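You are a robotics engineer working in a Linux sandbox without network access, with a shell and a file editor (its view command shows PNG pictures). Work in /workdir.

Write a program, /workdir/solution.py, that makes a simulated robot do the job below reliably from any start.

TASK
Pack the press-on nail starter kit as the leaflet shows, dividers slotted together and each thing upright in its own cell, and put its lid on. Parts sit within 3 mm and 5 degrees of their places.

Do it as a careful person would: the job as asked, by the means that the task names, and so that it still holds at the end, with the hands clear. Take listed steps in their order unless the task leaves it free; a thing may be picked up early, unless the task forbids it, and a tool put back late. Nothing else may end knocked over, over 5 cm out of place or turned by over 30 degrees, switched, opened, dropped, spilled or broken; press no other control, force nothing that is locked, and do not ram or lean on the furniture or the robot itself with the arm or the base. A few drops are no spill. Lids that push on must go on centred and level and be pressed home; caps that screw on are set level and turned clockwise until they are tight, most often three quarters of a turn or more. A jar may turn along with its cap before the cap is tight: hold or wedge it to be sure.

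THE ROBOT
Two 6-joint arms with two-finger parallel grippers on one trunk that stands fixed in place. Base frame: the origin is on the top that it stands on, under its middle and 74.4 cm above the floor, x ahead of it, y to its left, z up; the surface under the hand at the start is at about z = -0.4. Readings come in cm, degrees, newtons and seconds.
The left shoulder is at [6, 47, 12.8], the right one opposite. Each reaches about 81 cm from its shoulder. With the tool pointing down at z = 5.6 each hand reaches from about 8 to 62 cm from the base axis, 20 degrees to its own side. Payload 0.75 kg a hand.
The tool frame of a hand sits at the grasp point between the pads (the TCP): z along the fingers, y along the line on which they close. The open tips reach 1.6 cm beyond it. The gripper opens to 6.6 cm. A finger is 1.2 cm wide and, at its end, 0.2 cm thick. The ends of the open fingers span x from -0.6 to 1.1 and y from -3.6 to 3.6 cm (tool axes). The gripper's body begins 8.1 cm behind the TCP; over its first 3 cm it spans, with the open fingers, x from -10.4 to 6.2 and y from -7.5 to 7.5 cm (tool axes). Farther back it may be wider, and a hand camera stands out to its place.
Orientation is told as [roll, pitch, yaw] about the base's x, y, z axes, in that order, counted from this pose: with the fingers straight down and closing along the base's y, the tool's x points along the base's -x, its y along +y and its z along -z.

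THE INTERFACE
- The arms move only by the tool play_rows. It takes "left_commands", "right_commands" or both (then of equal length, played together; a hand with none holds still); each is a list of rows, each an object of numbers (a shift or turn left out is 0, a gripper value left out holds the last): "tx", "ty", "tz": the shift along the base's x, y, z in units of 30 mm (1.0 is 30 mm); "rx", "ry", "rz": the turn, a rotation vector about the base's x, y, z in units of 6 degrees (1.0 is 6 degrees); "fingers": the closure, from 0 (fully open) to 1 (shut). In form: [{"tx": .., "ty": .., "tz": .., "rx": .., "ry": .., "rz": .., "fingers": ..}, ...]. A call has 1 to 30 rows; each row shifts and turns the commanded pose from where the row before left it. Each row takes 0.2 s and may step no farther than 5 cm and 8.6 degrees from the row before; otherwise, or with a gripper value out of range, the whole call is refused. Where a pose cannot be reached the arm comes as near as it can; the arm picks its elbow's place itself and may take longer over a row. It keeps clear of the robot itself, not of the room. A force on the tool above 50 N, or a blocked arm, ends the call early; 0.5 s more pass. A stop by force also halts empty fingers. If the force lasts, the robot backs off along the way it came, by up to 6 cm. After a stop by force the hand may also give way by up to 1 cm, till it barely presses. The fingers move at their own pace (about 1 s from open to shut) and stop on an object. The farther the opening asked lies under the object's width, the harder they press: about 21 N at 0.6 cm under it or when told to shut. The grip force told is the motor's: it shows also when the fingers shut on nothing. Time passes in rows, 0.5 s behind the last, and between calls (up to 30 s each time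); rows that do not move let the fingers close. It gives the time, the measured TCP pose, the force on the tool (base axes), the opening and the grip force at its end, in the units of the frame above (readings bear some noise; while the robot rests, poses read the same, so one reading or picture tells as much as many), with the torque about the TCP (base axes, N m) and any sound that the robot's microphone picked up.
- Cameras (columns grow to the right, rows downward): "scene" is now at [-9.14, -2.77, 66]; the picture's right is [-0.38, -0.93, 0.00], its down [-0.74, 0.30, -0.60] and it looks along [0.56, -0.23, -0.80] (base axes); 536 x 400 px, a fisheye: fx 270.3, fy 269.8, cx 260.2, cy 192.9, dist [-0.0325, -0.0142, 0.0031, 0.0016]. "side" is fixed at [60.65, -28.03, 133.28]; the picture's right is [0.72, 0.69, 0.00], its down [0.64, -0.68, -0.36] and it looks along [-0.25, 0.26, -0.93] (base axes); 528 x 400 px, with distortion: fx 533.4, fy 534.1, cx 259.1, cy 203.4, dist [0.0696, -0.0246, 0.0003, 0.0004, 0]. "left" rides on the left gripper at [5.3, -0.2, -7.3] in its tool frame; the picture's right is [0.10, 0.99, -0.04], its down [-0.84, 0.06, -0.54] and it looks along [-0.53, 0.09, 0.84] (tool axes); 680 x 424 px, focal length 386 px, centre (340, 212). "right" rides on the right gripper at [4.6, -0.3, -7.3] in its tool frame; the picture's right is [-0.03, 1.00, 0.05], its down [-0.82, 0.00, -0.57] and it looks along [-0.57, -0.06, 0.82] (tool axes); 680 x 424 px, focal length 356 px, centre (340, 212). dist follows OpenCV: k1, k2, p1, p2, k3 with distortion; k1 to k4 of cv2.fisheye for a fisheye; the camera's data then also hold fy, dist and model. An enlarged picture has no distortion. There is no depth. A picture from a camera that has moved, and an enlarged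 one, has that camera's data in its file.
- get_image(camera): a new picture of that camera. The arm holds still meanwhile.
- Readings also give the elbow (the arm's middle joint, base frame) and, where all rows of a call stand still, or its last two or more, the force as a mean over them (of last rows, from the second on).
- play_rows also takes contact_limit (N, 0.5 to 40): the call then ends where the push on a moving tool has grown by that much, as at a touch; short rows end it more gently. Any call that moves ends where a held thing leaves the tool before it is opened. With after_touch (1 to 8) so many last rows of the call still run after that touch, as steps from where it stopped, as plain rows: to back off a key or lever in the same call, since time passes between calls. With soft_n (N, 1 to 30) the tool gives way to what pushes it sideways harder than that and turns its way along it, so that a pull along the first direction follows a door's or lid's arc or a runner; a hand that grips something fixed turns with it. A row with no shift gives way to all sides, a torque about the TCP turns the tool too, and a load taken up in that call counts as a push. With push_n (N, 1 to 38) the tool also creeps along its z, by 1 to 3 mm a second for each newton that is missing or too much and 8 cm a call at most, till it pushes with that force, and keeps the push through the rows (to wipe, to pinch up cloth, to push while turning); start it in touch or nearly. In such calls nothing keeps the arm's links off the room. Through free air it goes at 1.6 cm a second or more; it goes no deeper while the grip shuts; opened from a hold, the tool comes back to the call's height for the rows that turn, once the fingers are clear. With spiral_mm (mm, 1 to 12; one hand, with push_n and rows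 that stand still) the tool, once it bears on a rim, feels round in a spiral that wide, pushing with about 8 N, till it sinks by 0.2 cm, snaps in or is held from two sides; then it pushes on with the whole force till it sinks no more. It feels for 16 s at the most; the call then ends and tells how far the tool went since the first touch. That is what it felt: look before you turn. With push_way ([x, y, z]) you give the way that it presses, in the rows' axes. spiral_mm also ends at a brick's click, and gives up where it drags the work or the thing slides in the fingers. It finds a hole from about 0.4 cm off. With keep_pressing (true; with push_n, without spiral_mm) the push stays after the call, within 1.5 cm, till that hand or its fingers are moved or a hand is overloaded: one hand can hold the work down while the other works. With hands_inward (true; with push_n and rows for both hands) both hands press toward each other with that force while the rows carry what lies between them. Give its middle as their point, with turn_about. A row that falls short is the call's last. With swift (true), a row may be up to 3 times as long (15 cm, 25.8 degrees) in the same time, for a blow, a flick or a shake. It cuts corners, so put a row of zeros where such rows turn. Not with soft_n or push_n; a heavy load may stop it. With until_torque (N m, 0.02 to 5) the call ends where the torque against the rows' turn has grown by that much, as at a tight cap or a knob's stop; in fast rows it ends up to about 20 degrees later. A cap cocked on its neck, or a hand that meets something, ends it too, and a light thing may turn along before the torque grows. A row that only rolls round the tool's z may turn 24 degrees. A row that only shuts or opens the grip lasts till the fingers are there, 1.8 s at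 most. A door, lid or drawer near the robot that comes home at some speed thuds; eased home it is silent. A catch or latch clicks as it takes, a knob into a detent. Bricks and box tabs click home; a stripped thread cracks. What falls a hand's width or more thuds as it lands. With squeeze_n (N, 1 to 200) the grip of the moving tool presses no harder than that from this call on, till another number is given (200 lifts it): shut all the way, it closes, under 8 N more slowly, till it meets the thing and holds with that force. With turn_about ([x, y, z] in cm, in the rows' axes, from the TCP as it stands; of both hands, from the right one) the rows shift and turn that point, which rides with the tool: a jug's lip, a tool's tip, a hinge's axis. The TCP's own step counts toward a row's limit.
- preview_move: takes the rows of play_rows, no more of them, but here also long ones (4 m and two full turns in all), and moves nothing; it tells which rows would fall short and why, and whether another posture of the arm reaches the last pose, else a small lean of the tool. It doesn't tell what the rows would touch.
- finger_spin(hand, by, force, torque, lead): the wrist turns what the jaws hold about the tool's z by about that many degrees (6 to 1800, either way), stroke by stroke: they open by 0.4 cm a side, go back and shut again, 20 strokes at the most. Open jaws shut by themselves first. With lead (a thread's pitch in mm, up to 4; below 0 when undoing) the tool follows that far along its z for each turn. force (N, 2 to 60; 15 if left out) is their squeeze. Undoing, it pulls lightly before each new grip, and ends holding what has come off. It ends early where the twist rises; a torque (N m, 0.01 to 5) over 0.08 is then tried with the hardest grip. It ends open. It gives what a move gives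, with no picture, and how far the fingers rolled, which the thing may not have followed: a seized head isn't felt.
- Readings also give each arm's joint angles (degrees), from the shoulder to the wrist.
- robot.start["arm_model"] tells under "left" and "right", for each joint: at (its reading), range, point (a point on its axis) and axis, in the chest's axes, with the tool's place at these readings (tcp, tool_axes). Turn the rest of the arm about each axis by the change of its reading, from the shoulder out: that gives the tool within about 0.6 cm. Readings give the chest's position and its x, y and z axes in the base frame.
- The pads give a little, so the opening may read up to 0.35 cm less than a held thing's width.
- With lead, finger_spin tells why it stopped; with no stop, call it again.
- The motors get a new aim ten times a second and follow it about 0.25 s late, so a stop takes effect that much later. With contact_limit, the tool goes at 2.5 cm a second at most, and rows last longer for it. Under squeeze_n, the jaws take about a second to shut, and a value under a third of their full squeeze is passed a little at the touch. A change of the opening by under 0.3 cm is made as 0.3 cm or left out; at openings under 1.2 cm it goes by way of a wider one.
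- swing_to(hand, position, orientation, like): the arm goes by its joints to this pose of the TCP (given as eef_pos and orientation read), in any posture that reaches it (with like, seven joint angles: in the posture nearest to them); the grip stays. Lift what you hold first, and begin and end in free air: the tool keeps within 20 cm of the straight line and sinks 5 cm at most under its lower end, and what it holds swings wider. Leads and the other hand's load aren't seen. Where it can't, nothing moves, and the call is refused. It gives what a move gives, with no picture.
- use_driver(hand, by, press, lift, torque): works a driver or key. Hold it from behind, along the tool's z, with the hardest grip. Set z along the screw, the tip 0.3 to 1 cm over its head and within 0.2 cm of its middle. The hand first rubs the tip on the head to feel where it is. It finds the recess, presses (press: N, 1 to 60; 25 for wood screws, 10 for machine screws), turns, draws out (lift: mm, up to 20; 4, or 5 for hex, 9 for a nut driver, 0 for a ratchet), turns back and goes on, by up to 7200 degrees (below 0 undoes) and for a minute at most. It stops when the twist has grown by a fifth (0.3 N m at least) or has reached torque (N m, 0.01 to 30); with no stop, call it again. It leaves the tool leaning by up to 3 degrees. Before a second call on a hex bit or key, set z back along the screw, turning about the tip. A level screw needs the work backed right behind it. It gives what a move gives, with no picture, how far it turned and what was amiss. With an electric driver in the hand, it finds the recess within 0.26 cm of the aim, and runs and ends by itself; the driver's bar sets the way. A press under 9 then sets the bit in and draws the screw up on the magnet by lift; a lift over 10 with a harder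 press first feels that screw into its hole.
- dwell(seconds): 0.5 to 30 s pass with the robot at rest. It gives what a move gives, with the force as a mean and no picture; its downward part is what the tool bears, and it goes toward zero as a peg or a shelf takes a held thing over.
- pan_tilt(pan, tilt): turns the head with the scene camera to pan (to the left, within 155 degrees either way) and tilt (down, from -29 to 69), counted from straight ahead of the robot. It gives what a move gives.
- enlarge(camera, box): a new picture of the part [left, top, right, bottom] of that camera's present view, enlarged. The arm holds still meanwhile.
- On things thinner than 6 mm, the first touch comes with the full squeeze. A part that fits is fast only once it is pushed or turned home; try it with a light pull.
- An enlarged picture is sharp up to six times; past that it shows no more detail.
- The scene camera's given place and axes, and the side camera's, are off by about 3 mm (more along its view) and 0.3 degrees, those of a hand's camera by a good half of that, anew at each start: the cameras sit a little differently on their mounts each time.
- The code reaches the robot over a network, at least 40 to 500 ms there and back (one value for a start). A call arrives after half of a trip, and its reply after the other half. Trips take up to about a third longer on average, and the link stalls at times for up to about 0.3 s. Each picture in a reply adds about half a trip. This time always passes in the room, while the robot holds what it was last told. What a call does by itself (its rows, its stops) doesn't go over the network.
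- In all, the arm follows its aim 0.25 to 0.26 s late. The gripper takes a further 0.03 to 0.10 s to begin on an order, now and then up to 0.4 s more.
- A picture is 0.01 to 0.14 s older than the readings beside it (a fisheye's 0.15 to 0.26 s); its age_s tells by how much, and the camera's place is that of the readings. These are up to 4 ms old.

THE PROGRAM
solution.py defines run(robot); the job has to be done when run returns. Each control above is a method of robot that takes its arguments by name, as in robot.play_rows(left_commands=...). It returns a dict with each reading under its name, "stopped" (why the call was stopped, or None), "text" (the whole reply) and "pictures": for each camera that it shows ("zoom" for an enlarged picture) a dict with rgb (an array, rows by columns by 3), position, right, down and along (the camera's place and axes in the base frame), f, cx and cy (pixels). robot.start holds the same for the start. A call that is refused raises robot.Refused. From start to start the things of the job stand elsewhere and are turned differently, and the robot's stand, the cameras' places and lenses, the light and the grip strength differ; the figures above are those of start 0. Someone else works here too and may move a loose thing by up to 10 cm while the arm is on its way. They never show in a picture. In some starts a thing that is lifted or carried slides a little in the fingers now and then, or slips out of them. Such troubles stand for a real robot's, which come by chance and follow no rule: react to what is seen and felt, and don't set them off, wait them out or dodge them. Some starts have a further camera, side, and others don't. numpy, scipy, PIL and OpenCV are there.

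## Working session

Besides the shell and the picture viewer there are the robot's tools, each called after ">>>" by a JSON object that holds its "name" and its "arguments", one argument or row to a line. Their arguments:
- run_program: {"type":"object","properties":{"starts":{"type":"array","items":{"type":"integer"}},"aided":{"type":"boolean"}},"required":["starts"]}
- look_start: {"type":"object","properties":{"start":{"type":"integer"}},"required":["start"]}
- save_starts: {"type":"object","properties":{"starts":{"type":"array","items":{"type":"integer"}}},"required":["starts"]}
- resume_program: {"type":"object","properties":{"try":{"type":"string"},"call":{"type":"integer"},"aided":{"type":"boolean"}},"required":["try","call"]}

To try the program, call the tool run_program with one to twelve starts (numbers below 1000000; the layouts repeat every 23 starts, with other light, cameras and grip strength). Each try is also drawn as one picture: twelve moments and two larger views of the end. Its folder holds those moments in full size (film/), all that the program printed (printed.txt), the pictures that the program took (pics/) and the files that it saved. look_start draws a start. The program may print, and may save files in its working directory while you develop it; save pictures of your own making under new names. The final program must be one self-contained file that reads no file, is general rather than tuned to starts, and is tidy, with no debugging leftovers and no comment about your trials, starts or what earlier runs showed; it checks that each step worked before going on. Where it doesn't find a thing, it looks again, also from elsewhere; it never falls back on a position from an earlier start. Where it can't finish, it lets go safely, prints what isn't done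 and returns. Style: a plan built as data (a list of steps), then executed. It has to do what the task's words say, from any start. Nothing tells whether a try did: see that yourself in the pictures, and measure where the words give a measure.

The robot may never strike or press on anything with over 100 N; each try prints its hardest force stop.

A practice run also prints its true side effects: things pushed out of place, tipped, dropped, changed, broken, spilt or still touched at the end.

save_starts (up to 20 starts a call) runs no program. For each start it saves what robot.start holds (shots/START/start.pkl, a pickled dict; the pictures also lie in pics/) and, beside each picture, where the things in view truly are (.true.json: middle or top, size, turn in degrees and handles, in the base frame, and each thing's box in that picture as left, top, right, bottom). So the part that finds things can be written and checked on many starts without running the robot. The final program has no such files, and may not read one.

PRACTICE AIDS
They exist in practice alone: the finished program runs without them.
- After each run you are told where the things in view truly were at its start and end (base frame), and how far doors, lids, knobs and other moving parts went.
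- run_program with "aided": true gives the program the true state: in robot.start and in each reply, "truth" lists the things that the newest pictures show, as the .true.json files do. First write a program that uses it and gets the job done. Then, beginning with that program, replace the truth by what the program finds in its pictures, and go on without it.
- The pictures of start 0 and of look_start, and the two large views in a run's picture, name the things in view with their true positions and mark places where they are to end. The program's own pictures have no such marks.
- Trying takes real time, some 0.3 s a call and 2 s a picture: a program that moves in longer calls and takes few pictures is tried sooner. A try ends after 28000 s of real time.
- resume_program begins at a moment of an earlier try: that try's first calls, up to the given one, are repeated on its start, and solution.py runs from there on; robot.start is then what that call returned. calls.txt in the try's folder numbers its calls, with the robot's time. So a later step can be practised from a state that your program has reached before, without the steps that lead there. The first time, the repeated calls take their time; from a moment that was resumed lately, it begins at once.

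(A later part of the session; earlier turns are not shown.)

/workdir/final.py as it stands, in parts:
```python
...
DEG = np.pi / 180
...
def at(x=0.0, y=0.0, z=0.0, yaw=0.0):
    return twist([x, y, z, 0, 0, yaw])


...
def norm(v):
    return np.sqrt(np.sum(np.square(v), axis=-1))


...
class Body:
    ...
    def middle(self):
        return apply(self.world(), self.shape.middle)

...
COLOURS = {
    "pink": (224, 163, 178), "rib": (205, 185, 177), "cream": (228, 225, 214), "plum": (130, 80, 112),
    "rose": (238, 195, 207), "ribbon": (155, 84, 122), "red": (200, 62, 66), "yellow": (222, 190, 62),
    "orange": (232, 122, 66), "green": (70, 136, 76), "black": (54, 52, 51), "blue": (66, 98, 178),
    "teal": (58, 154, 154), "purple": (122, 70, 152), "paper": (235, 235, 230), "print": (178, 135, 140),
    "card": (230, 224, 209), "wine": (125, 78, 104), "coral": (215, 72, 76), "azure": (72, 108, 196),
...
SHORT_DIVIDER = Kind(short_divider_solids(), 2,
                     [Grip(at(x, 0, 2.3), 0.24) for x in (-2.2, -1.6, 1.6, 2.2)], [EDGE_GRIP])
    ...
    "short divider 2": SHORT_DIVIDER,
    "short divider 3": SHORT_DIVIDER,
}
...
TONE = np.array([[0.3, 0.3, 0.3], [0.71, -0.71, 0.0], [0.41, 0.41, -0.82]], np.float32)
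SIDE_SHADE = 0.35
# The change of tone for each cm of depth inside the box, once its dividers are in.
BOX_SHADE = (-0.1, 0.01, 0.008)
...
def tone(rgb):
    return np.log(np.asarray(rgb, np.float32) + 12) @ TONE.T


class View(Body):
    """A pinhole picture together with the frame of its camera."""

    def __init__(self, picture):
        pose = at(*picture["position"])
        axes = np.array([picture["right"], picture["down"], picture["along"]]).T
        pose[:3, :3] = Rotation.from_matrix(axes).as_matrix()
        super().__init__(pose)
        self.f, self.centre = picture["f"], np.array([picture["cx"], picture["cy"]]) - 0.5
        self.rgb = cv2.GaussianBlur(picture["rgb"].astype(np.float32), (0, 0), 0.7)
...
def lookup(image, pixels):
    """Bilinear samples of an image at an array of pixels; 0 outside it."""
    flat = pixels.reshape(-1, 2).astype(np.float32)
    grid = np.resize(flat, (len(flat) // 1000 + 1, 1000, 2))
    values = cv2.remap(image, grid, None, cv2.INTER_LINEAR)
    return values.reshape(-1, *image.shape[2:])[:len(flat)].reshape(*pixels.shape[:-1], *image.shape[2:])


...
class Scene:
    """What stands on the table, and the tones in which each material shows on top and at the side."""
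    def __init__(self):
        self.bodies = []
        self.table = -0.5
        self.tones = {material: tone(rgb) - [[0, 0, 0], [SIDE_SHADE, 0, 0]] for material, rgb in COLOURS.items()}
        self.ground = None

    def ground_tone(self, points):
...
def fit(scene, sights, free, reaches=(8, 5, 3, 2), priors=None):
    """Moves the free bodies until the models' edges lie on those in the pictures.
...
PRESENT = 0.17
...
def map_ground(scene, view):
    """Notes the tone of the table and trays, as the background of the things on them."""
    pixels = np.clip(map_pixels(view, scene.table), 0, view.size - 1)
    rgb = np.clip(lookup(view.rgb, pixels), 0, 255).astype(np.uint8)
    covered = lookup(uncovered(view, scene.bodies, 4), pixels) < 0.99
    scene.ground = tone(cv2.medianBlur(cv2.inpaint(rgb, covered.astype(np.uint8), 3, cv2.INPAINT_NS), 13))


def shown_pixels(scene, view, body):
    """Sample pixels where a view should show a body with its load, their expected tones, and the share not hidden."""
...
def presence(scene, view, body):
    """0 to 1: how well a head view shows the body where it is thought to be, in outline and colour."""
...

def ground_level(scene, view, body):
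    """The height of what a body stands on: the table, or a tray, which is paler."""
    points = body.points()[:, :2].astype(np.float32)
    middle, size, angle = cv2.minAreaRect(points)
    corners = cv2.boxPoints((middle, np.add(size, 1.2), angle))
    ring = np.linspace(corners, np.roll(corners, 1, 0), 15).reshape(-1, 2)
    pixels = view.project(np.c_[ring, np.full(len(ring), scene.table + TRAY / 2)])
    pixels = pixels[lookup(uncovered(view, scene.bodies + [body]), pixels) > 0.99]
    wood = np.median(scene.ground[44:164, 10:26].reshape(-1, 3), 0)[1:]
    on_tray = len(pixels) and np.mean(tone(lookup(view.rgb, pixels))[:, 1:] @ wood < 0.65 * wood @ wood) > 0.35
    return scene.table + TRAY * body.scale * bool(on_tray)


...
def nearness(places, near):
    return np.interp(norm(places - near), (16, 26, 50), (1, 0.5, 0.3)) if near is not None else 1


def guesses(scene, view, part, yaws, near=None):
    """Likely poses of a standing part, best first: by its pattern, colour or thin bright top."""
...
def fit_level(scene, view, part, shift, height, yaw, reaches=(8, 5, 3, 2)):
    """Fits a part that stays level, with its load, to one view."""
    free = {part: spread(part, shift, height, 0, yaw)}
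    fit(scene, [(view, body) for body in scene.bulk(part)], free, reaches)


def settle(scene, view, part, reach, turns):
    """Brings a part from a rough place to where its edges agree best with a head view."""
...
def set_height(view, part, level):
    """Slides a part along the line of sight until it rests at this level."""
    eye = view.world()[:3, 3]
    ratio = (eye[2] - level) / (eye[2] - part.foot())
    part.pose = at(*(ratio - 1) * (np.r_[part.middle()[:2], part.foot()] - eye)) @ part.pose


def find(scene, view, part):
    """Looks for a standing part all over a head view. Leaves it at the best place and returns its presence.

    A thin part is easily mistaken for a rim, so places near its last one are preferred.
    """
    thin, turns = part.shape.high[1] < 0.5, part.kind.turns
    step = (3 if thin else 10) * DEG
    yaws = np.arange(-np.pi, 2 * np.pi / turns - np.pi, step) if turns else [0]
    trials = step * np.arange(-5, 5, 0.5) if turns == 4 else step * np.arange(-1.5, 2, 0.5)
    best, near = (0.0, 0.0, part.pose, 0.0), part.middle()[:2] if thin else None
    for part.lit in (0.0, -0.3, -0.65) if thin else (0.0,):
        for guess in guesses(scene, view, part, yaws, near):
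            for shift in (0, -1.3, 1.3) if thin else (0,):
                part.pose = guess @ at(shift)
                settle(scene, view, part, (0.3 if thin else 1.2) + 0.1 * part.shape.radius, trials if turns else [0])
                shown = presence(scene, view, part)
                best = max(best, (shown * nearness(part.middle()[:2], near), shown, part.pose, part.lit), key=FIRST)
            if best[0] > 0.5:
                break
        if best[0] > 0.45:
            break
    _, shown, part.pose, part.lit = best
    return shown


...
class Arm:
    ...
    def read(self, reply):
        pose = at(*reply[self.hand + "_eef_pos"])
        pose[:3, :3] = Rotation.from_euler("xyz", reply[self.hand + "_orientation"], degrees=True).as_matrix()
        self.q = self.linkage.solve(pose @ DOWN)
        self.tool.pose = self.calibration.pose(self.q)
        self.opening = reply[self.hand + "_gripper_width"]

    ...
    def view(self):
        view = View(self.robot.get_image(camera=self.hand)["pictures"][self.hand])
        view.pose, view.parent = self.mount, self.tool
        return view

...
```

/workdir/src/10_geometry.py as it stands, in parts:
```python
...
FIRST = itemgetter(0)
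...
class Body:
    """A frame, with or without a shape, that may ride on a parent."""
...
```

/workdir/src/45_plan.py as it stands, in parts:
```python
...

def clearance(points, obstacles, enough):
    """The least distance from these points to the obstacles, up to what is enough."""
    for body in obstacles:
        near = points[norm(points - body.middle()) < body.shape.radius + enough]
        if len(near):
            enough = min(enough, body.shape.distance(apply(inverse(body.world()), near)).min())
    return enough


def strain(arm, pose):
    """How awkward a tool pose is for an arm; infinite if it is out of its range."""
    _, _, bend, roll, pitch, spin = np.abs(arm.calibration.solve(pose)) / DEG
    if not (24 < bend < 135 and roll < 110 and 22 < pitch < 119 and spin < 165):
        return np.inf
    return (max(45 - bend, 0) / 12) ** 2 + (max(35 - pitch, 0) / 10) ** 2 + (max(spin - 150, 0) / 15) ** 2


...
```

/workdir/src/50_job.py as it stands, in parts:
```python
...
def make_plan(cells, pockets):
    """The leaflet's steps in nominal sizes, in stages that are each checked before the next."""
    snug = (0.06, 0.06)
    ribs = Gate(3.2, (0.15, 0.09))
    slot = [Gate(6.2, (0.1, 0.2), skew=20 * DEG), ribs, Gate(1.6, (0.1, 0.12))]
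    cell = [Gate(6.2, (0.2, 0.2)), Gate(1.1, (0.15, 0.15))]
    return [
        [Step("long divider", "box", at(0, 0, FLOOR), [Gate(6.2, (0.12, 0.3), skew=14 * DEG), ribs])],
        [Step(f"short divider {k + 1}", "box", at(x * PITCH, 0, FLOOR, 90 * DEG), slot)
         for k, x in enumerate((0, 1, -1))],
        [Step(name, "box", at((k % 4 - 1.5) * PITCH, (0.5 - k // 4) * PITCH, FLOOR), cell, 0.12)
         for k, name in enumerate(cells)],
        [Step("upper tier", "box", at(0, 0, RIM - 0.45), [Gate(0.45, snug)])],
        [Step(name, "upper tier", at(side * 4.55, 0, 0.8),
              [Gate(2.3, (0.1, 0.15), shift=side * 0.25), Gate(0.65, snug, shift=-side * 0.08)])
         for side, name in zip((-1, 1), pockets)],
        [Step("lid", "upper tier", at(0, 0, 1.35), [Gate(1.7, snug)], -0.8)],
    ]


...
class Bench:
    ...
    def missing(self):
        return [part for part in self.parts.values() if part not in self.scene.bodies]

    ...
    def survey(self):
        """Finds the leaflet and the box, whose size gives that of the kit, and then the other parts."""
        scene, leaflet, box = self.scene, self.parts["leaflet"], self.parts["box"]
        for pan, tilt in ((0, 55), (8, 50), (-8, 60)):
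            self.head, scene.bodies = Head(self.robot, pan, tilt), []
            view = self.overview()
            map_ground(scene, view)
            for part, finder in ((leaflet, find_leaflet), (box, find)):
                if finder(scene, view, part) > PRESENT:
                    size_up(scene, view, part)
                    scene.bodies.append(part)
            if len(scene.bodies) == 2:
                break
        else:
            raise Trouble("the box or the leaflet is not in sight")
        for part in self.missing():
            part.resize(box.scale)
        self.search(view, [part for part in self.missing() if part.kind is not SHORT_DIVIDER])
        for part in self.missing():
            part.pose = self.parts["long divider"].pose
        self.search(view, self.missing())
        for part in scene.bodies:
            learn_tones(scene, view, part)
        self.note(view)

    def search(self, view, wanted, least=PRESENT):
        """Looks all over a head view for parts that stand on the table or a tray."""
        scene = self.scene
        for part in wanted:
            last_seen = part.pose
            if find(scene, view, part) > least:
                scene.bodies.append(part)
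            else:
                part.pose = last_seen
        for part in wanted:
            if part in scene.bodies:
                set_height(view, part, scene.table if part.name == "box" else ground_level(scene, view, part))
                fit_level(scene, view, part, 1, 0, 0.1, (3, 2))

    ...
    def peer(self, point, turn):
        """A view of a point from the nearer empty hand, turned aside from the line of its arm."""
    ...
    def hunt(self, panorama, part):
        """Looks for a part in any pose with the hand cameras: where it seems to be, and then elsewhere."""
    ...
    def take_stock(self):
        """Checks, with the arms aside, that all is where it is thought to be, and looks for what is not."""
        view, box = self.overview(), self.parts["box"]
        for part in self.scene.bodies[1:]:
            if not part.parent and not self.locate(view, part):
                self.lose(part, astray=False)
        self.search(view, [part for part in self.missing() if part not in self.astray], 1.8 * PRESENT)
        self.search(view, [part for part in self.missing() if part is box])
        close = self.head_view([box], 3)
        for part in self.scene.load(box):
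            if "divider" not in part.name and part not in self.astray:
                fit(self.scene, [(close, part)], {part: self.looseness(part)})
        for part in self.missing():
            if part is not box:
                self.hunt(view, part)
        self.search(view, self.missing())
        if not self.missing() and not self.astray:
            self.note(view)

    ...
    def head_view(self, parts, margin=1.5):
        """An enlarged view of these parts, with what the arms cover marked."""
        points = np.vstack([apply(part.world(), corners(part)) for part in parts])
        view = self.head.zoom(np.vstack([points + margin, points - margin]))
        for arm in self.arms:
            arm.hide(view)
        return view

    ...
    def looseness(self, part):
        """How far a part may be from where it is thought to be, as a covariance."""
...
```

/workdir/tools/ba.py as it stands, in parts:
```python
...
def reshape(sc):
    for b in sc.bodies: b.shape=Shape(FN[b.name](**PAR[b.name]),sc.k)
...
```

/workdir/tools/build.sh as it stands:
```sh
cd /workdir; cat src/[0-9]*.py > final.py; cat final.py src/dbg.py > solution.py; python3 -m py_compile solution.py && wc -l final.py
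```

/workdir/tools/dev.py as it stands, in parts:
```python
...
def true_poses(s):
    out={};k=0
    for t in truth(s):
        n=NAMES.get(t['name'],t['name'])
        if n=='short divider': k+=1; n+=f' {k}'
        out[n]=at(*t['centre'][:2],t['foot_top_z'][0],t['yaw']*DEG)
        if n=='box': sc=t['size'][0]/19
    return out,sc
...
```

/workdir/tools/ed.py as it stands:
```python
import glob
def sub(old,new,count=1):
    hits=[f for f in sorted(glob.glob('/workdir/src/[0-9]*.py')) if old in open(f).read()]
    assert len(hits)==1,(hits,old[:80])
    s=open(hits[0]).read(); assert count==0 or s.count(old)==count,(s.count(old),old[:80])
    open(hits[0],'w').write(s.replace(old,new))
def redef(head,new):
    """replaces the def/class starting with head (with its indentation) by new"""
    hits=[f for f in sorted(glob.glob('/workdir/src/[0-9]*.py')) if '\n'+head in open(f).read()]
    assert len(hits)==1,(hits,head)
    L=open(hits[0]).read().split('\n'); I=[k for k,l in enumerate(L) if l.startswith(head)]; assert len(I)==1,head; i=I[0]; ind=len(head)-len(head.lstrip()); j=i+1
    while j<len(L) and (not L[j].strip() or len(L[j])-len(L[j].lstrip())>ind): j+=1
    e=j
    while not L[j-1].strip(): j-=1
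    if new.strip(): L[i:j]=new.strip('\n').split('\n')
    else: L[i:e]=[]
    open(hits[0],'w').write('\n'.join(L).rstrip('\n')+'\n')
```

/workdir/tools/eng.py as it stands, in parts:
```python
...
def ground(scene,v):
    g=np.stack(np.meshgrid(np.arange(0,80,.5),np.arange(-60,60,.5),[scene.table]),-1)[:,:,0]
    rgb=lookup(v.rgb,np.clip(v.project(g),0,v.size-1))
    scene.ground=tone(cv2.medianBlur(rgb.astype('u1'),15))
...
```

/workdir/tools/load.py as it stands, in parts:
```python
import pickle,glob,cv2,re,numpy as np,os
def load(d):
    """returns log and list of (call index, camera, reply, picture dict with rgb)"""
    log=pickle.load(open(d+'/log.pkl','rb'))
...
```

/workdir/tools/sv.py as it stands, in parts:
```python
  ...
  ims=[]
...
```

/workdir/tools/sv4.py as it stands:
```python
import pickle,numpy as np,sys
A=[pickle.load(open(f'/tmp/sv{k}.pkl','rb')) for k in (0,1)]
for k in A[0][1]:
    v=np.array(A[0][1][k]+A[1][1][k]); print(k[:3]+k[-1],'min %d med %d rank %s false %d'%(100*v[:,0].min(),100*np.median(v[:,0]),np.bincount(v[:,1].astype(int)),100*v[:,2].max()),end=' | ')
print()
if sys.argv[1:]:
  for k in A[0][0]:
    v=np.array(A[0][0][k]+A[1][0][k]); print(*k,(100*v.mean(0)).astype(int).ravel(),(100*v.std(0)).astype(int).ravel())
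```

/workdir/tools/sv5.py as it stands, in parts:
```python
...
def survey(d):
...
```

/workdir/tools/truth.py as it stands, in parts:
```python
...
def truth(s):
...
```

View /workdir/pics/m.png

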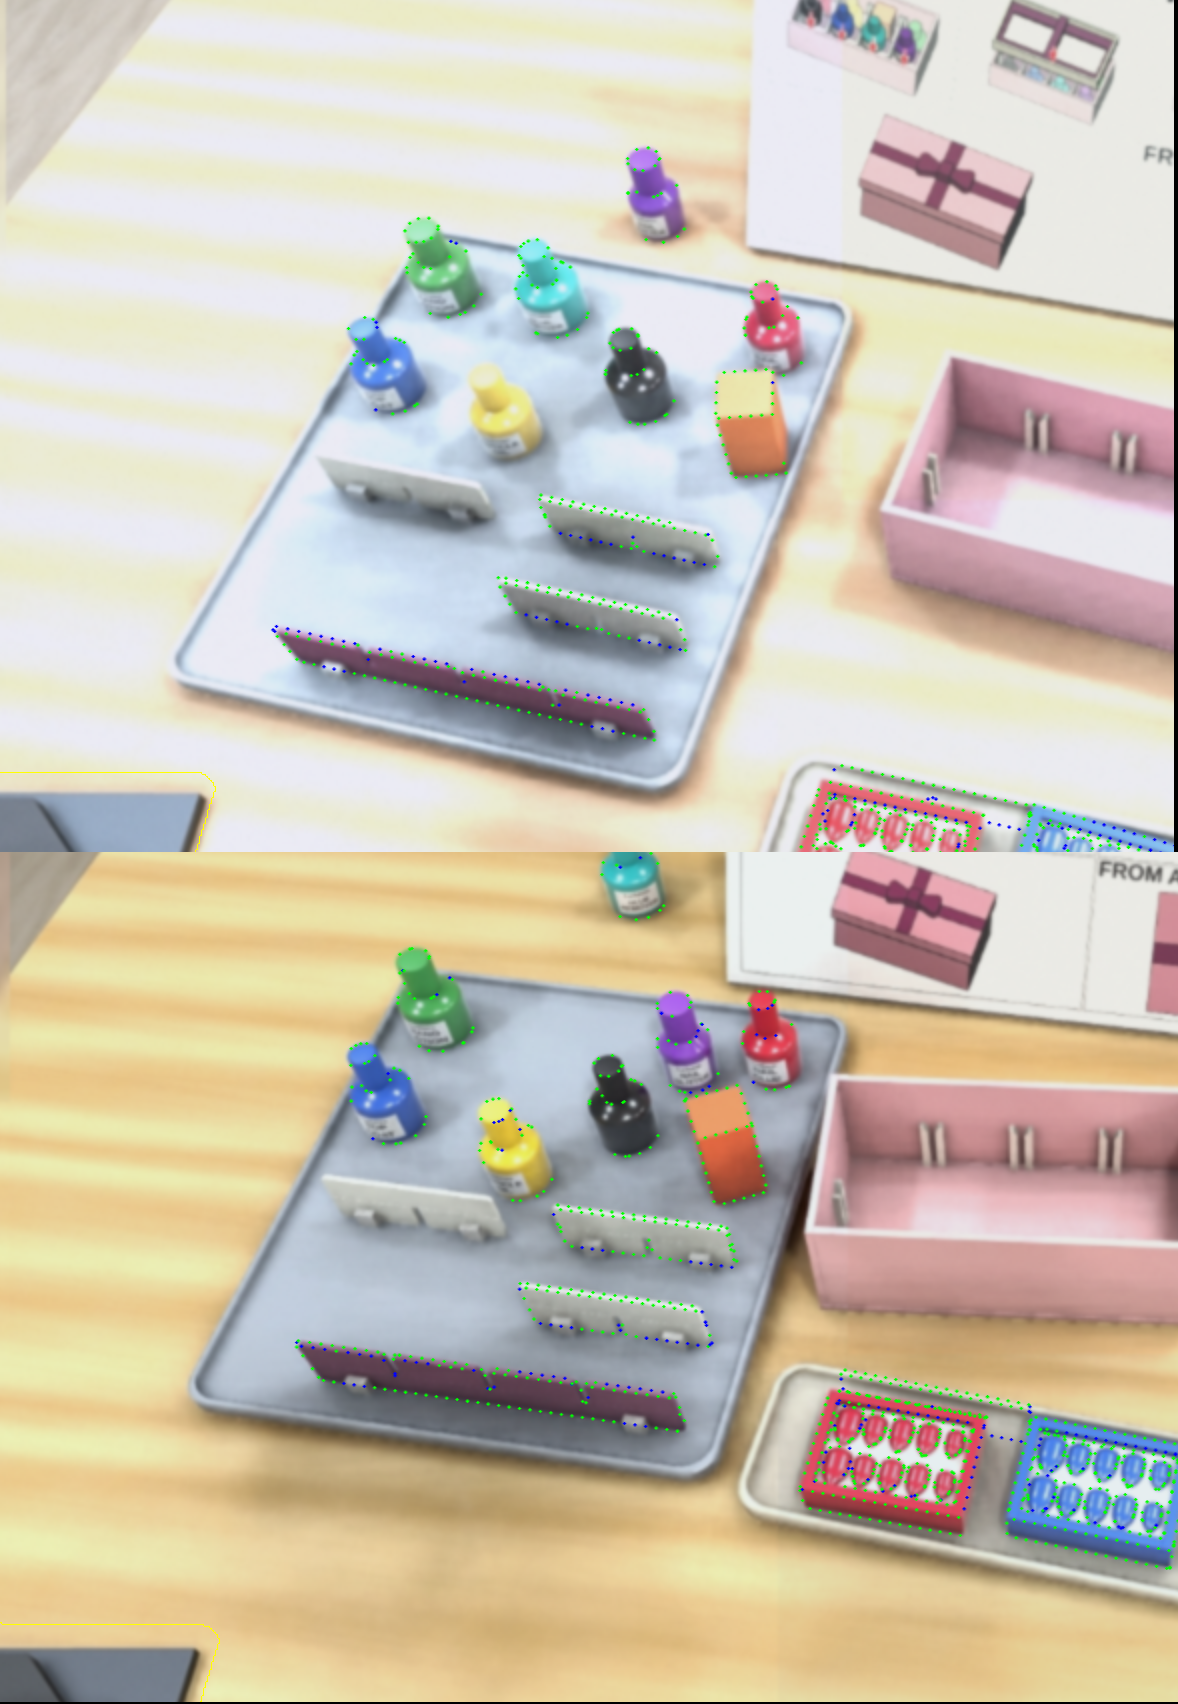

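```bash
cd /workdir/tools && cat > sv6.py <<'E'
"""candidates for the last short divider"""
from sv5 import *
import dev
for d in sys.argv[1:]:
    B,v=survey(d); S=B.scene; S.tones=Scene().tones; p=B.parts['short divider 3']; S.bodies.remove(p); p.pose=B.parts['long divider'].pose
    T=[t for t in truth(int(d.split('start')[1])%23) if t['name']=='short divider']; t=max(T,key=lambda t:min(norm(b.middle()-t['centre']) for b in S.bodies)); print(t['centre'])
    S.bodies,keep=[],S.bodies; map_ground(S,v); S.bodies=keep
    C=[]; _p=presence
    def pr(*a): r=_p(*a); C.append((r,p.lit,*p.middle()[:2])); return r
    dev.presence=pr; find(S,v,p); dev.presence=_p
    print(len(C),' '.join('%d@%.1f(%.0f,%.0f)'%(100*c[0],*c[1:]) for c in C if c[0]>.15 or norm(np.subtract(c[2:],t['centre'][:2]))<3))
    for p.lit in (.3,.15,0,-.3):
        p.pose=at(*t['centre'][:2],S.table+.55,t['yaw']*DEG); settle(S,v,p,.8,[0]); px,tn,sh=shown_pixels(S,v,p); print(p.lit,'%.2f'%presence(S,v,p),np.median(tone(lookup(v.rgb,px))-tn,0))
E
cd ..; python3 tools/sv6.py runs/022_start101 > /tmp/d1 & python3 tools/sv6.py runs/022_start105; wait; cat /tmp/d1; python3 tools/sv4.py v | cut -c1-900
```

```text
[39.1, 31.2, 1.7]
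72 31@0.0(39,31) 29@0.0(39,31) 8@0.0(39,30) 17@0.0(27,12) 15@0.0(28,12) 19@0.0(28,7) 20@0.0(28,7) 9@0.0(38,28) 15@0.0(39,29) 15@0.0(40,35) 10@0.0(39,34) 45@0.0(27,5) 32@0.0(27,4) 28@0.0(27,4) 11@-0.3(39,31) 10@-0.3(39,32) 5@-0.3(39,30) 19@-0.3(28,8) 15@-0.3(28,6) 6@-0.3(39,34) 42@-0.3(27,5) 15@-0.3(28,6) 7@-0.7(39,31) 5@-0.7(39,32) 3@-0.7(39,30)
0.3 0.48 [-0.08 -0.03 -0.05]
0.15 0.47 [ 0.05 -0.03 -0.05]
0 0.31 [ 0.20 -0.03 -0.05]
-0.3 0.17 [ 0.50 -0.03 -0.05]
[31.5, 30.4, 1.4]
72 21@0.0(14,11) 17@0.0(20,14) 17@0.0(20,14) 21@0.0(23,13) 21@0.0(14,11) 22@0.0(9,7) 22@0.0(9,7) 26@0.0(31,30) 14@0.0(31,30) 8@0.0(31,28) 19@0.0(19,27) 17@0.0(10,11) 15@0.0(29,12) 39@0.0(16,4) 18@-0.3(9,7) 16@-0.3(31,30) 9@-0.3(31,30) 8@-0.3(30,29) 29@-0.3(16,4)
0.3 0.21 [-0.15 -0.04 -0.08]
0.15 0.26 [-0.02 -0.04 -0.08]
0 0.22 [ 0.09 -0.04 -0.08]
-0.3 0.17 [ 0.40 -0.04 -0.08]
boxx min 29 med 47 rank [26  6] false 17 | lidd min 32 med 63 rank [32] false 11 | uppr min 47 med 67 rank [32] false 16 | rede min 28 med 45 rank [32] false 11 | blue min 38 med 46 rank [32] false 7 | lonr min 44 med 54 rank [7 8 6 3 0 2 3 1 0 1 0 0 0 0 0 0 0 0 1] false 51 | bufk min 24 med 54 rank [21  2  3  6] false 20 | glue min 23 med 43 rank [17  6  5  4] false 13 | oill min 30 med 46 rank [15  7  7  3] false 8 | lotn min 28 med 47 rank [14  8  7  3] false 13 | bast min 31 med 49 rank [22  7  1  2] false 11 | topt min 45 med 50 rank [24  3  5] false 9 | remr min 36 med 46 rank [13  7  8  4] false 10 | glir min 34 med 52 rank [24  4  4] false 12 | sho1 min 47 med 59 rank [20  2  2  4  0  0  1  0  0  0  0  1  0  1  0  0  0  0  0  0  0  0  0  0
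  0  0  0  0  0  0  0  0  0  0  0  0  1] false 46 | sho2 min 37 med 56 rank [14  6  0  6  0  1  1  0  0  0  0  0  0  0  0  0  0  0  0  1  0  0  0  0
  0  0  0  0  0  0  0  0  0  2  0  0  0  1] false 51 | sho3 min 33 med 49 rank [15  5  3  0  0  0  0  0  0  0  0  0  0  0  1  0  0  0  0  0  0  0  0  1
  0  1  0  0  0  0  1  0  0  0  2  1  1  0  0  0  0  0  0  0  0  0  0  0
  0  0  0  0  0  0  0  0  0  0  1] false 40 | 
lea print [ 0  0  0 11  0  0] [0 0 0 2 2 1]
lea paper [ 0  0  0 15  0  0] [0 0 0 1 0 0]
box rib [ 0  0  0 19  4  1] [0 0 0 9 2 2]
box pink [12 -5 -1 11  3  5] [6 2 2 6 3 4]
lid rose [  1  -1   0 -16   5   0] [7 4 2 7 2 3]
lid ribbon [ 4 -3  4 -4  8  7] [11  5  4 10  6  6]
upp plum [ 7 -7  1 13 -6  5] [11  2  2  9  2  3]
upp cream [ 2 -1 -2 -1  2  0] [ 8  2  2 10  1  2]
red coral [  6 -18  -9  10 -24  -5] [11 10 10 12  7  8]
red cream [-21  10   6   0   0   0] [7 2 2 0 0 0]
blu azure [ 6  8 12 11 17 27] [8 4 5 9 2 6]
blu cream [ -5 -10 -14   0   0   0] [3 1 3 0 0 0]
lon wine [ 11 -11   0  -1  -4   2] [8 2 2 8 2 3]
buf orange [ 15 -10 -13   2   0  -8] [10  6 18 13  5 17]
glu red [  5  -5  -4  28 -41 -21] [ 8  9 13 10 12 11]
oil yellow [ 10  -2 -14  13   0 -34] [10  3 16  9  4 16]
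lot green [14  4 -1 23 20 -8] [9 4 6 6 4 7]
bas black [13 -1 -1 38  0  1] [ 8  1  2 11  4 10]
top blue [ 5  3  3 17 13 22] [8 5 6 6 3 5]
rem teal [ 9  4  2 19 34 20] [ 9  9  6 11 10  8]
gli purple [ 11  -2   0  16 -15  15] [10  4  5 12  5  7]
sho card [ 0 -1 -2 -3  0  0] [4 2 2 9 0 1]
```

```bash
cd /workdir/tools && cat > sv7.py <<'E'
"""best glare per panorama against the table's brightness"""
from sv5 import *
import dev
for d in sys.argv[1:]:
    B,v=survey(d); S=B.scene; top=np.percentile(v.rgb.reshape(-1,3)[::7],99.7,axis=0); R=[]; G=(-.4,0,.3,.6,1,1.4)
    for g in G:
        S.tones={m:tone(np.minimum(np.outer([1,.68],c)*(1+.5*g)+20*g,top)) for m,c in COLOURS.items()}
        R.append([presence(S,v,b) for b in S.bodies[1:]])
    R=np.array(R); k=R.mean(1).argmax()
    print(d.split('start')[1],'wood %.2f'%np.median(S.ground[44:164,10:26,0]),'top %d'%top.mean(),'best',G[k],'box',G[R[:,0].argmax()],'mean',(100*R.mean(1)).astype(int),'min',(100*R.min(1)).astype(int),flush=True)
E
cd ..; python3 tools/sv7.py runs/022_start* runs/020_start2[2-5] > /tmp/d1 & python3 tools/sv7.py runs/021_start* runs/020_start2[6-9] > /tmp/d2; wait; cat /tmp/d1 /tmp/d2 | sort -k3
```

```text
102 wood 4.54 top 243 best 0 box 0 mean [ 42  51  47  39  28  19] min [ 27  37  26  21  13   4]
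28 wood 4.61 top 242 best 0 box 0 mean [ 38  51  48  42  31  21] min [ 21  38  38  28  19   2]
29 wood 4.63 top 243 best 0 box 0 mean [ 45  54  51  43  31  22] min [ 28  36  36  27  16   7]
26 wood 4.64 top 237 best 0 box 0 mean [ 44  54  50  44  32  23] min [ 29  36  35  31  22   5]
106 wood 4.66 top 239 best 0 box 0 mean [ 42  51  49  42  31  23] min [ 13  18  19  19  17   5]
27 wood 4.67 top 244 best 0 box 0.3 mean [ 44  53  49  41  32  22] min [ 16  21  22  11   7   6]
24 wood 4.69 top 239 best 0 box 0.3 mean [ 40  49  47  42  32  23] min [ 18  20  19  11   5   5]
22 wood 4.69 top 239 best 0.3 box 0.3 mean [ 41  55  56  50  39  30] min [ 31  39  37  34  19   8]
94 wood 4.69 top 245 best 0 box 0.3 mean [ 42  55  52  45  35  24] min [ 29  40  36  23  15  11]
122 wood 4.70 top 246 best 0 box 0 mean [ 41  51  49  45  37  28] min [ 17  32  37  30  18   8]
92 wood 4.70 top 250 best 0.3 box 0.6 mean [ 38  53  54  50  40  32] min [ 21  34  38  33  22  17]
23 wood 4.70 top 258 best 0.3 box 0.3 mean [ 34  50  53  50  41  31] min [ 18  29  33  30  19   9]
99 wood 4.71 top 248 best 0 box 0.3 mean [ 39  50  49  44  34  24] min [ 29  34  30  23  15   9]
104 wood 4.73 top 251 best 0.3 box 0 mean [ 38  49  49  44  35  26] min [ 23  36  38  33  18   8]
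95 wood 4.74 top 255 best 0 box 0.3 mean [ 44  53  50  44  34  25] min [ 29  40  27  19  11   8]
98 wood 4.77 top 243 best 0 box 0.3 mean [ 41  55  53  47  39  29] min [ 30  42  35  18  11   8]
107 wood 4.79 top 248 best 0.3 box 0 mean [ 34  51  52  48  41  32] min [ 18  32  33  32  27  17]
96 wood 4.79 top 258 best 0.3 box 0.6 mean [ 33  49  52  48  39  30] min [ 19  32  32  29  10   7]
100 wood 4.80 top 237 best 0 box 0 mean [ 33  40  38  35  27  19] min [ 22   0  18  11   5   1]
93 wood 4.82 top 255 best 0 box 0.3 mean [ 42  49  46  40  32  24] min [ 15  18  18  15   9   6]
25 wood 4.83 top 252 best 0 box 0 mean [ 41  56  52  45  33  24] min [ 27  40  35  29  21  14]
105 wood 4.84 top 238 best 0.6 box 0.3 mean [ 30  46  54  54  47  36] min [ 16  35  38  34  23  17]
103 wood 4.85 top 255 best 0 box 0 mean [ 41  54  52  44  34  25] min [ 22  31  33  21   8   7]
97 wood 4.89 top 264 best 0.3 box 0.6 mean [ 32  47  49  46  39  29] min [ 20  28  30  25  17  10]
101 wood 4.91 top 255 best 1 box 0.6 mean [ 19  32  39  40  41  37] min [  8  19  25  23  10   2]
121 wood 4.93 top 276 best 0 box 0.3 mean [ 42  53  50  44  36  27] min [ 24  31  29  12   9   6]
```

```bash
cd /workdir/tools && python3 - <<'E'
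from ed import *
sub("SIDE_SHADE = 0.35\n","SIDE_SHADE = 0.68\n")
sub("""        self.tones = {material: tone(rgb) - [[0, 0, 0], [SIDE_SHADE, 0, 0]] for material, rgb in COLOURS.items()}
        self.ground = None
""","""        self.tones = tones_in(glare=0.3)
        self.ground = None
""")
sub('''class View(Body):
''','''def tones_in(glare):
    """The tones of each material's top and side in a light that washes colours out by so much."""
    return {material: tone(np.minimum(np.outer((1, SIDE_SHADE), rgb) * (1 + glare / 2) + 20 * glare, 245))
            for material, rgb in COLOURS.items()}


class View(Body):
''')
redef("def find(",'''
def find(scene, view, part, refuted=()):
    """Looks for a standing part all over a head view. Leaves it at the best place and returns its presence.

    A thin part is easily mistaken for a rim, so places in full sight and near its last one are preferred.
    """
    thin, turns = part.shape.high[1] < 0.5, part.kind.turns
    step = (3 if thin else 10) * DEG
    yaws = np.arange(-np.pi, 2 * np.pi / turns - np.pi, step) if turns else [0]
    trials = step * np.arange(-5, 5, 0.5) if turns == 4 else step * np.arange(-1.5, 2, 0.5)
    best, near = (0.0, 0.0, part.pose, 0.0), part.middle()[:2] if thin else None
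    for part.lit in (0.0, 0.2, -0.3, -0.65) if thin else (0.0,):
        for guess in guesses(scene, view, part, yaws, near):
            for shift in (0, -1.3, 1.3) if thin else (0,):
                part.pose = guess @ at(shift)
                settle(scene, view, part, (0.3 if thin else 1.2) + 0.1 * part.shape.radius, trials if turns else [0])
                rank = shown = presence(scene, view, part) * (clearance(part.middle()[None], refuted, 1.0) == 1.0)
                if thin:
                    rank *= nearness(part.middle()[:2], near) * shown_pixels(scene, view, part)[2]
                best = max(best, (rank, shown, part.pose, part.lit), key=FIRST)
            if best[0] > 0.5:
                break
        if best[0] > 0.45:
            break
    _, shown, part.pose, part.lit = best
    return shown
''')
# clearance moves to the geometry section
s=open('/workdir/src/45_plan.py').read(); i=s.index('def clearance('); j=s.index('def strain(')
open('/workdir/src/45_plan.py','w').write(s[:i]+s[j:])
open('/workdir/src/10_geometry.py','a').write('\n\n'+s[i:j].rstrip('\n')+'\n')
sub("""        self.search(view, [part for part in self.missing() if part.kind is not SHORT_DIVIDER])
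        for part in self.missing():
""","""        self.search(view, [part for part in self.missing() if part.kind is not SHORT_DIVIDER])
        gauge_light(scene, view)
        for part in self.missing():
""")
sub('''def ground_level(scene, view, body):''','''def gauge_light(scene, view):
    """Takes the glare in which the known bodies would look most as they do."""
    trials = []
    for scene.tones in map(tones_in, (0, 0.3, 0.6, 0.9)):
        trials.append((sum(presence(scene, view, body) ** 0.5 for body in scene.bodies), scene.tones))
    scene.tones = max(trials, key=FIRST)[1]


def ground_level(scene, view, body):''')
redef("    def search(",'''
    def search(self, view, wanted, doubtful=False):
        """Looks all over a head view for standing parts. In doubt, a hand camera has to confirm each."""
        scene = self.scene
        for part in wanted:
            last_seen, refuted = part.pose, []
            while len(refuted) < 4 and find(scene, view, part, refuted) > PRESENT:
                if not doubtful or self.confirm(view, part):
                    scene.bodies.append(part)
                    break
                refuted.append(Body(part.pose, part.shape))
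                part.pose = last_seen
            else:
                part.pose = last_seen
        for part in wanted:
            if part in scene.bodies and not doubtful:
                set_down(scene, view, part)

    def confirm(self, view, part):
        """Whether a hand camera, too, shows a standing part where a head view does."""
        set_down(self.scene, view, part)
        hand = self.peer(part.middle(), 0)
        fit(self.scene, [(view, part), (hand, part)], {part: self.looseness(part)}, (12, 8, 5, 3))
        return presence(self.scene, hand, part) > PRESENT
''')
sub('''def find(scene, view, part, refuted=()):''','''def set_down(scene, view, part):
    """Puts a part that a head view shows on the table or tray under it."""
    set_height(view, part, scene.table if part.name == "box" else ground_level(scene, view, part))
    fit_level(scene, view, part, 1, 0, 0.1, (3, 2))


def find(scene, view, part, refuted=()):''')
sub("""        self.search(view, [part for part in self.missing() if part not in self.astray], 1.8 * PRESENT)
        self.search(view, [part for part in self.missing() if part is box])
        close = self.head_view([box], 3)
""","""        self.search(view, [part for part in self.missing() if part is box])
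        close = self.head_view([box], 3)
""")
sub("""        for part in self.missing():
            if part is not box:
                self.hunt(view, part)
""","""        self.search(view, [part for part in self.missing() if part not in self.astray], doubtful=True)
        for part in self.missing():
            if part is not box:
                self.hunt(view, part)
""")
E
cd ..; sh tools/build.sh; python3 tools/sv5.py runs/022_start* runs/021_start* runs/019_start* > /tmp/d1 2>&1 & python3 tools/sv5.py runs/020_start* runs/017_start*  runs/016_start* > /tmp/d2 2>&1; wait; cat /tmp/d1 /tmp/d2
```

```text
2091 final.py
Traceback (most recent call last):
  File "/workdir/tools/sv5.py", line 14, in <module>
    try: B,v=survey(d)
             ~~~~~~^^^
  File "/workdir/tools/sv5.py", line 10, in survey
    B.survey(); return B,v
    ~~~~~~~~^^
  File "/workdir/src/50_job.py", line 131, in survey
    self.search(view, [part for part in self.missing() if part.kind is not SHORT_DIVIDER])
    ~~~~~~~~~~~^^^^^^^^^^^^^^^^^^^^^^^^^^^^^^^^^^^^^^^^^^^^^^^^^^^^^^^^^^^^^^^^^^^^^^^^^^^
  File "/workdir/src/50_job.py", line 145, in search
    while len(refuted) < 4 and find(scene, view, part, refuted) > PRESENT:
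                               ~~~~^^^^^^^^^^^^^^^^^^^^^^^^^^^^
TypeError: fd() takes 3 positional arguments but 4 were given
Traceback (most recent call last):
  File "/workdir/tools/sv5.py", line 14, in <module>
    try: B,v=survey(d)
             ~~~~~~^^^
  File "/workdir/tools/sv5.py", line 10, in survey
    B.survey(); return B,v
    ~~~~~~~~^^
  File "/workdir/src/50_job.py", line 131, in survey
    self.search(view, [part for part in self.missing() if part.kind is not SHORT_DIVIDER])
    ~~~~~~~~~~~^^^^^^^^^^^^^^^^^^^^^^^^^^^^^^^^^^^^^^^^^^^^^^^^^^^^^^^^^^^^^^^^^^^^^^^^^^^
  File "/workdir/src/50_job.py", line 145, in search
    while len(refuted) < 4 and find(scene, view, part, refuted) > PRESENT:
                               ~~~~^^^^^^^^^^^^^^^^^^^^^^^^^^^^
TypeError: fd() takes 3 positional arguments but 4 were given
```

```bash
cd /workdir && ls && wc -l src/*.py && cat tools/sv5.py && ls runs | tail -30
```

```text
__pycache__
cache
final.py
par.json
pics
runs
scs.pkl
shots
solution.py
src
start0
tools
   153 src/10_geometry.py
   163 src/20_shapes.py
   290 src/30_vision.py
   303 src/35_survey.py
   117 src/37_hunt.py
   282 src/40_arm.py
   177 src/45_plan.py
   606 src/50_job.py
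   131 src/dbg.py
    25 src/drop.py
    23 src/ex2.py
    23 src/ex3.py
    55 src/ex4.py
    31 src/ex5.py
    12 src/ex6.py
    28 src/ex_base.py
  2419 total
"""sv5.py [-v] runs/X...: whole survey on the stored panorama against the layout's truth"""
from sv import *
import dev
_f=find; PR={}
def fd(scene,view,part): r=_f(scene,view,part); PR[part.name]=r; return r
dev.find=fd; ims=[]; V='-v' in sys.argv
def survey(d):
    h,v,T=pano(d); dev.Head=lambda *a:h; h.panorama=lambda:v
    B=Bench.__new__(Bench); B.arms=[]; B.robot=None; B.scene=S=Scene(); B.astray=set(); B.parts={n:Part(n,1.0 if n=='leaflet' else .96) for n in KINDS}
    B.survey(); return B,v
if __name__=='__main__':
  for d in [a for a in sys.argv[1:] if a!='-v']:
    s=int(d.split('start')[1]); t0=time.time()
    try: B,v=survey(d)
    except Trouble as e: print(s,e); continue
    E={}; S=B.scene
    for t in truth(s%23):
        n=NAMES.get(t['name'],t['name']); c=[p.middle()-t['centre'] for p in S.bodies if p.name.startswith(n) or 'case' in n and 'case' in p.name]
        if c: E[n+str(len(E))]=min(c,key=norm)
    m=np.median(list(E.values()),0); bad={n:E[n]-m for n in E if norm(E[n]-m)>.45}
    low=[f'{n[:3]}{100*p:.0f}' for n,p in PR.items() if p<.3 or V]
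    if bad or B.missing() or low: print(s,bad or '',[p.name for p in B.missing()] or '',*low,flush=True)
    if V:
        (x0,y0),(x1,y1)=v.project([(62,52,4),(14,-6,0)]).astype(int); ims.append(draw(S,v,S.bodies[2:],2)[2*max(y0,0):2*y1,2*max(x0-60,0):2*x1])
  if V: save(ims,1,1)
019_start34
019_start35
019_start36
019_start37
020_start22
020_start23
020_start24
020_start25
020_start26
020_start27
020_start28
020_start29
021_start92
021_start93
021_start94
021_start95
021_start96
021_start97
021_start98
021_start99
022_start100
022_start101
022_start102
022_start103
022_start104
022_start105
022_start106
022_start107
022_start121
022_start122
```

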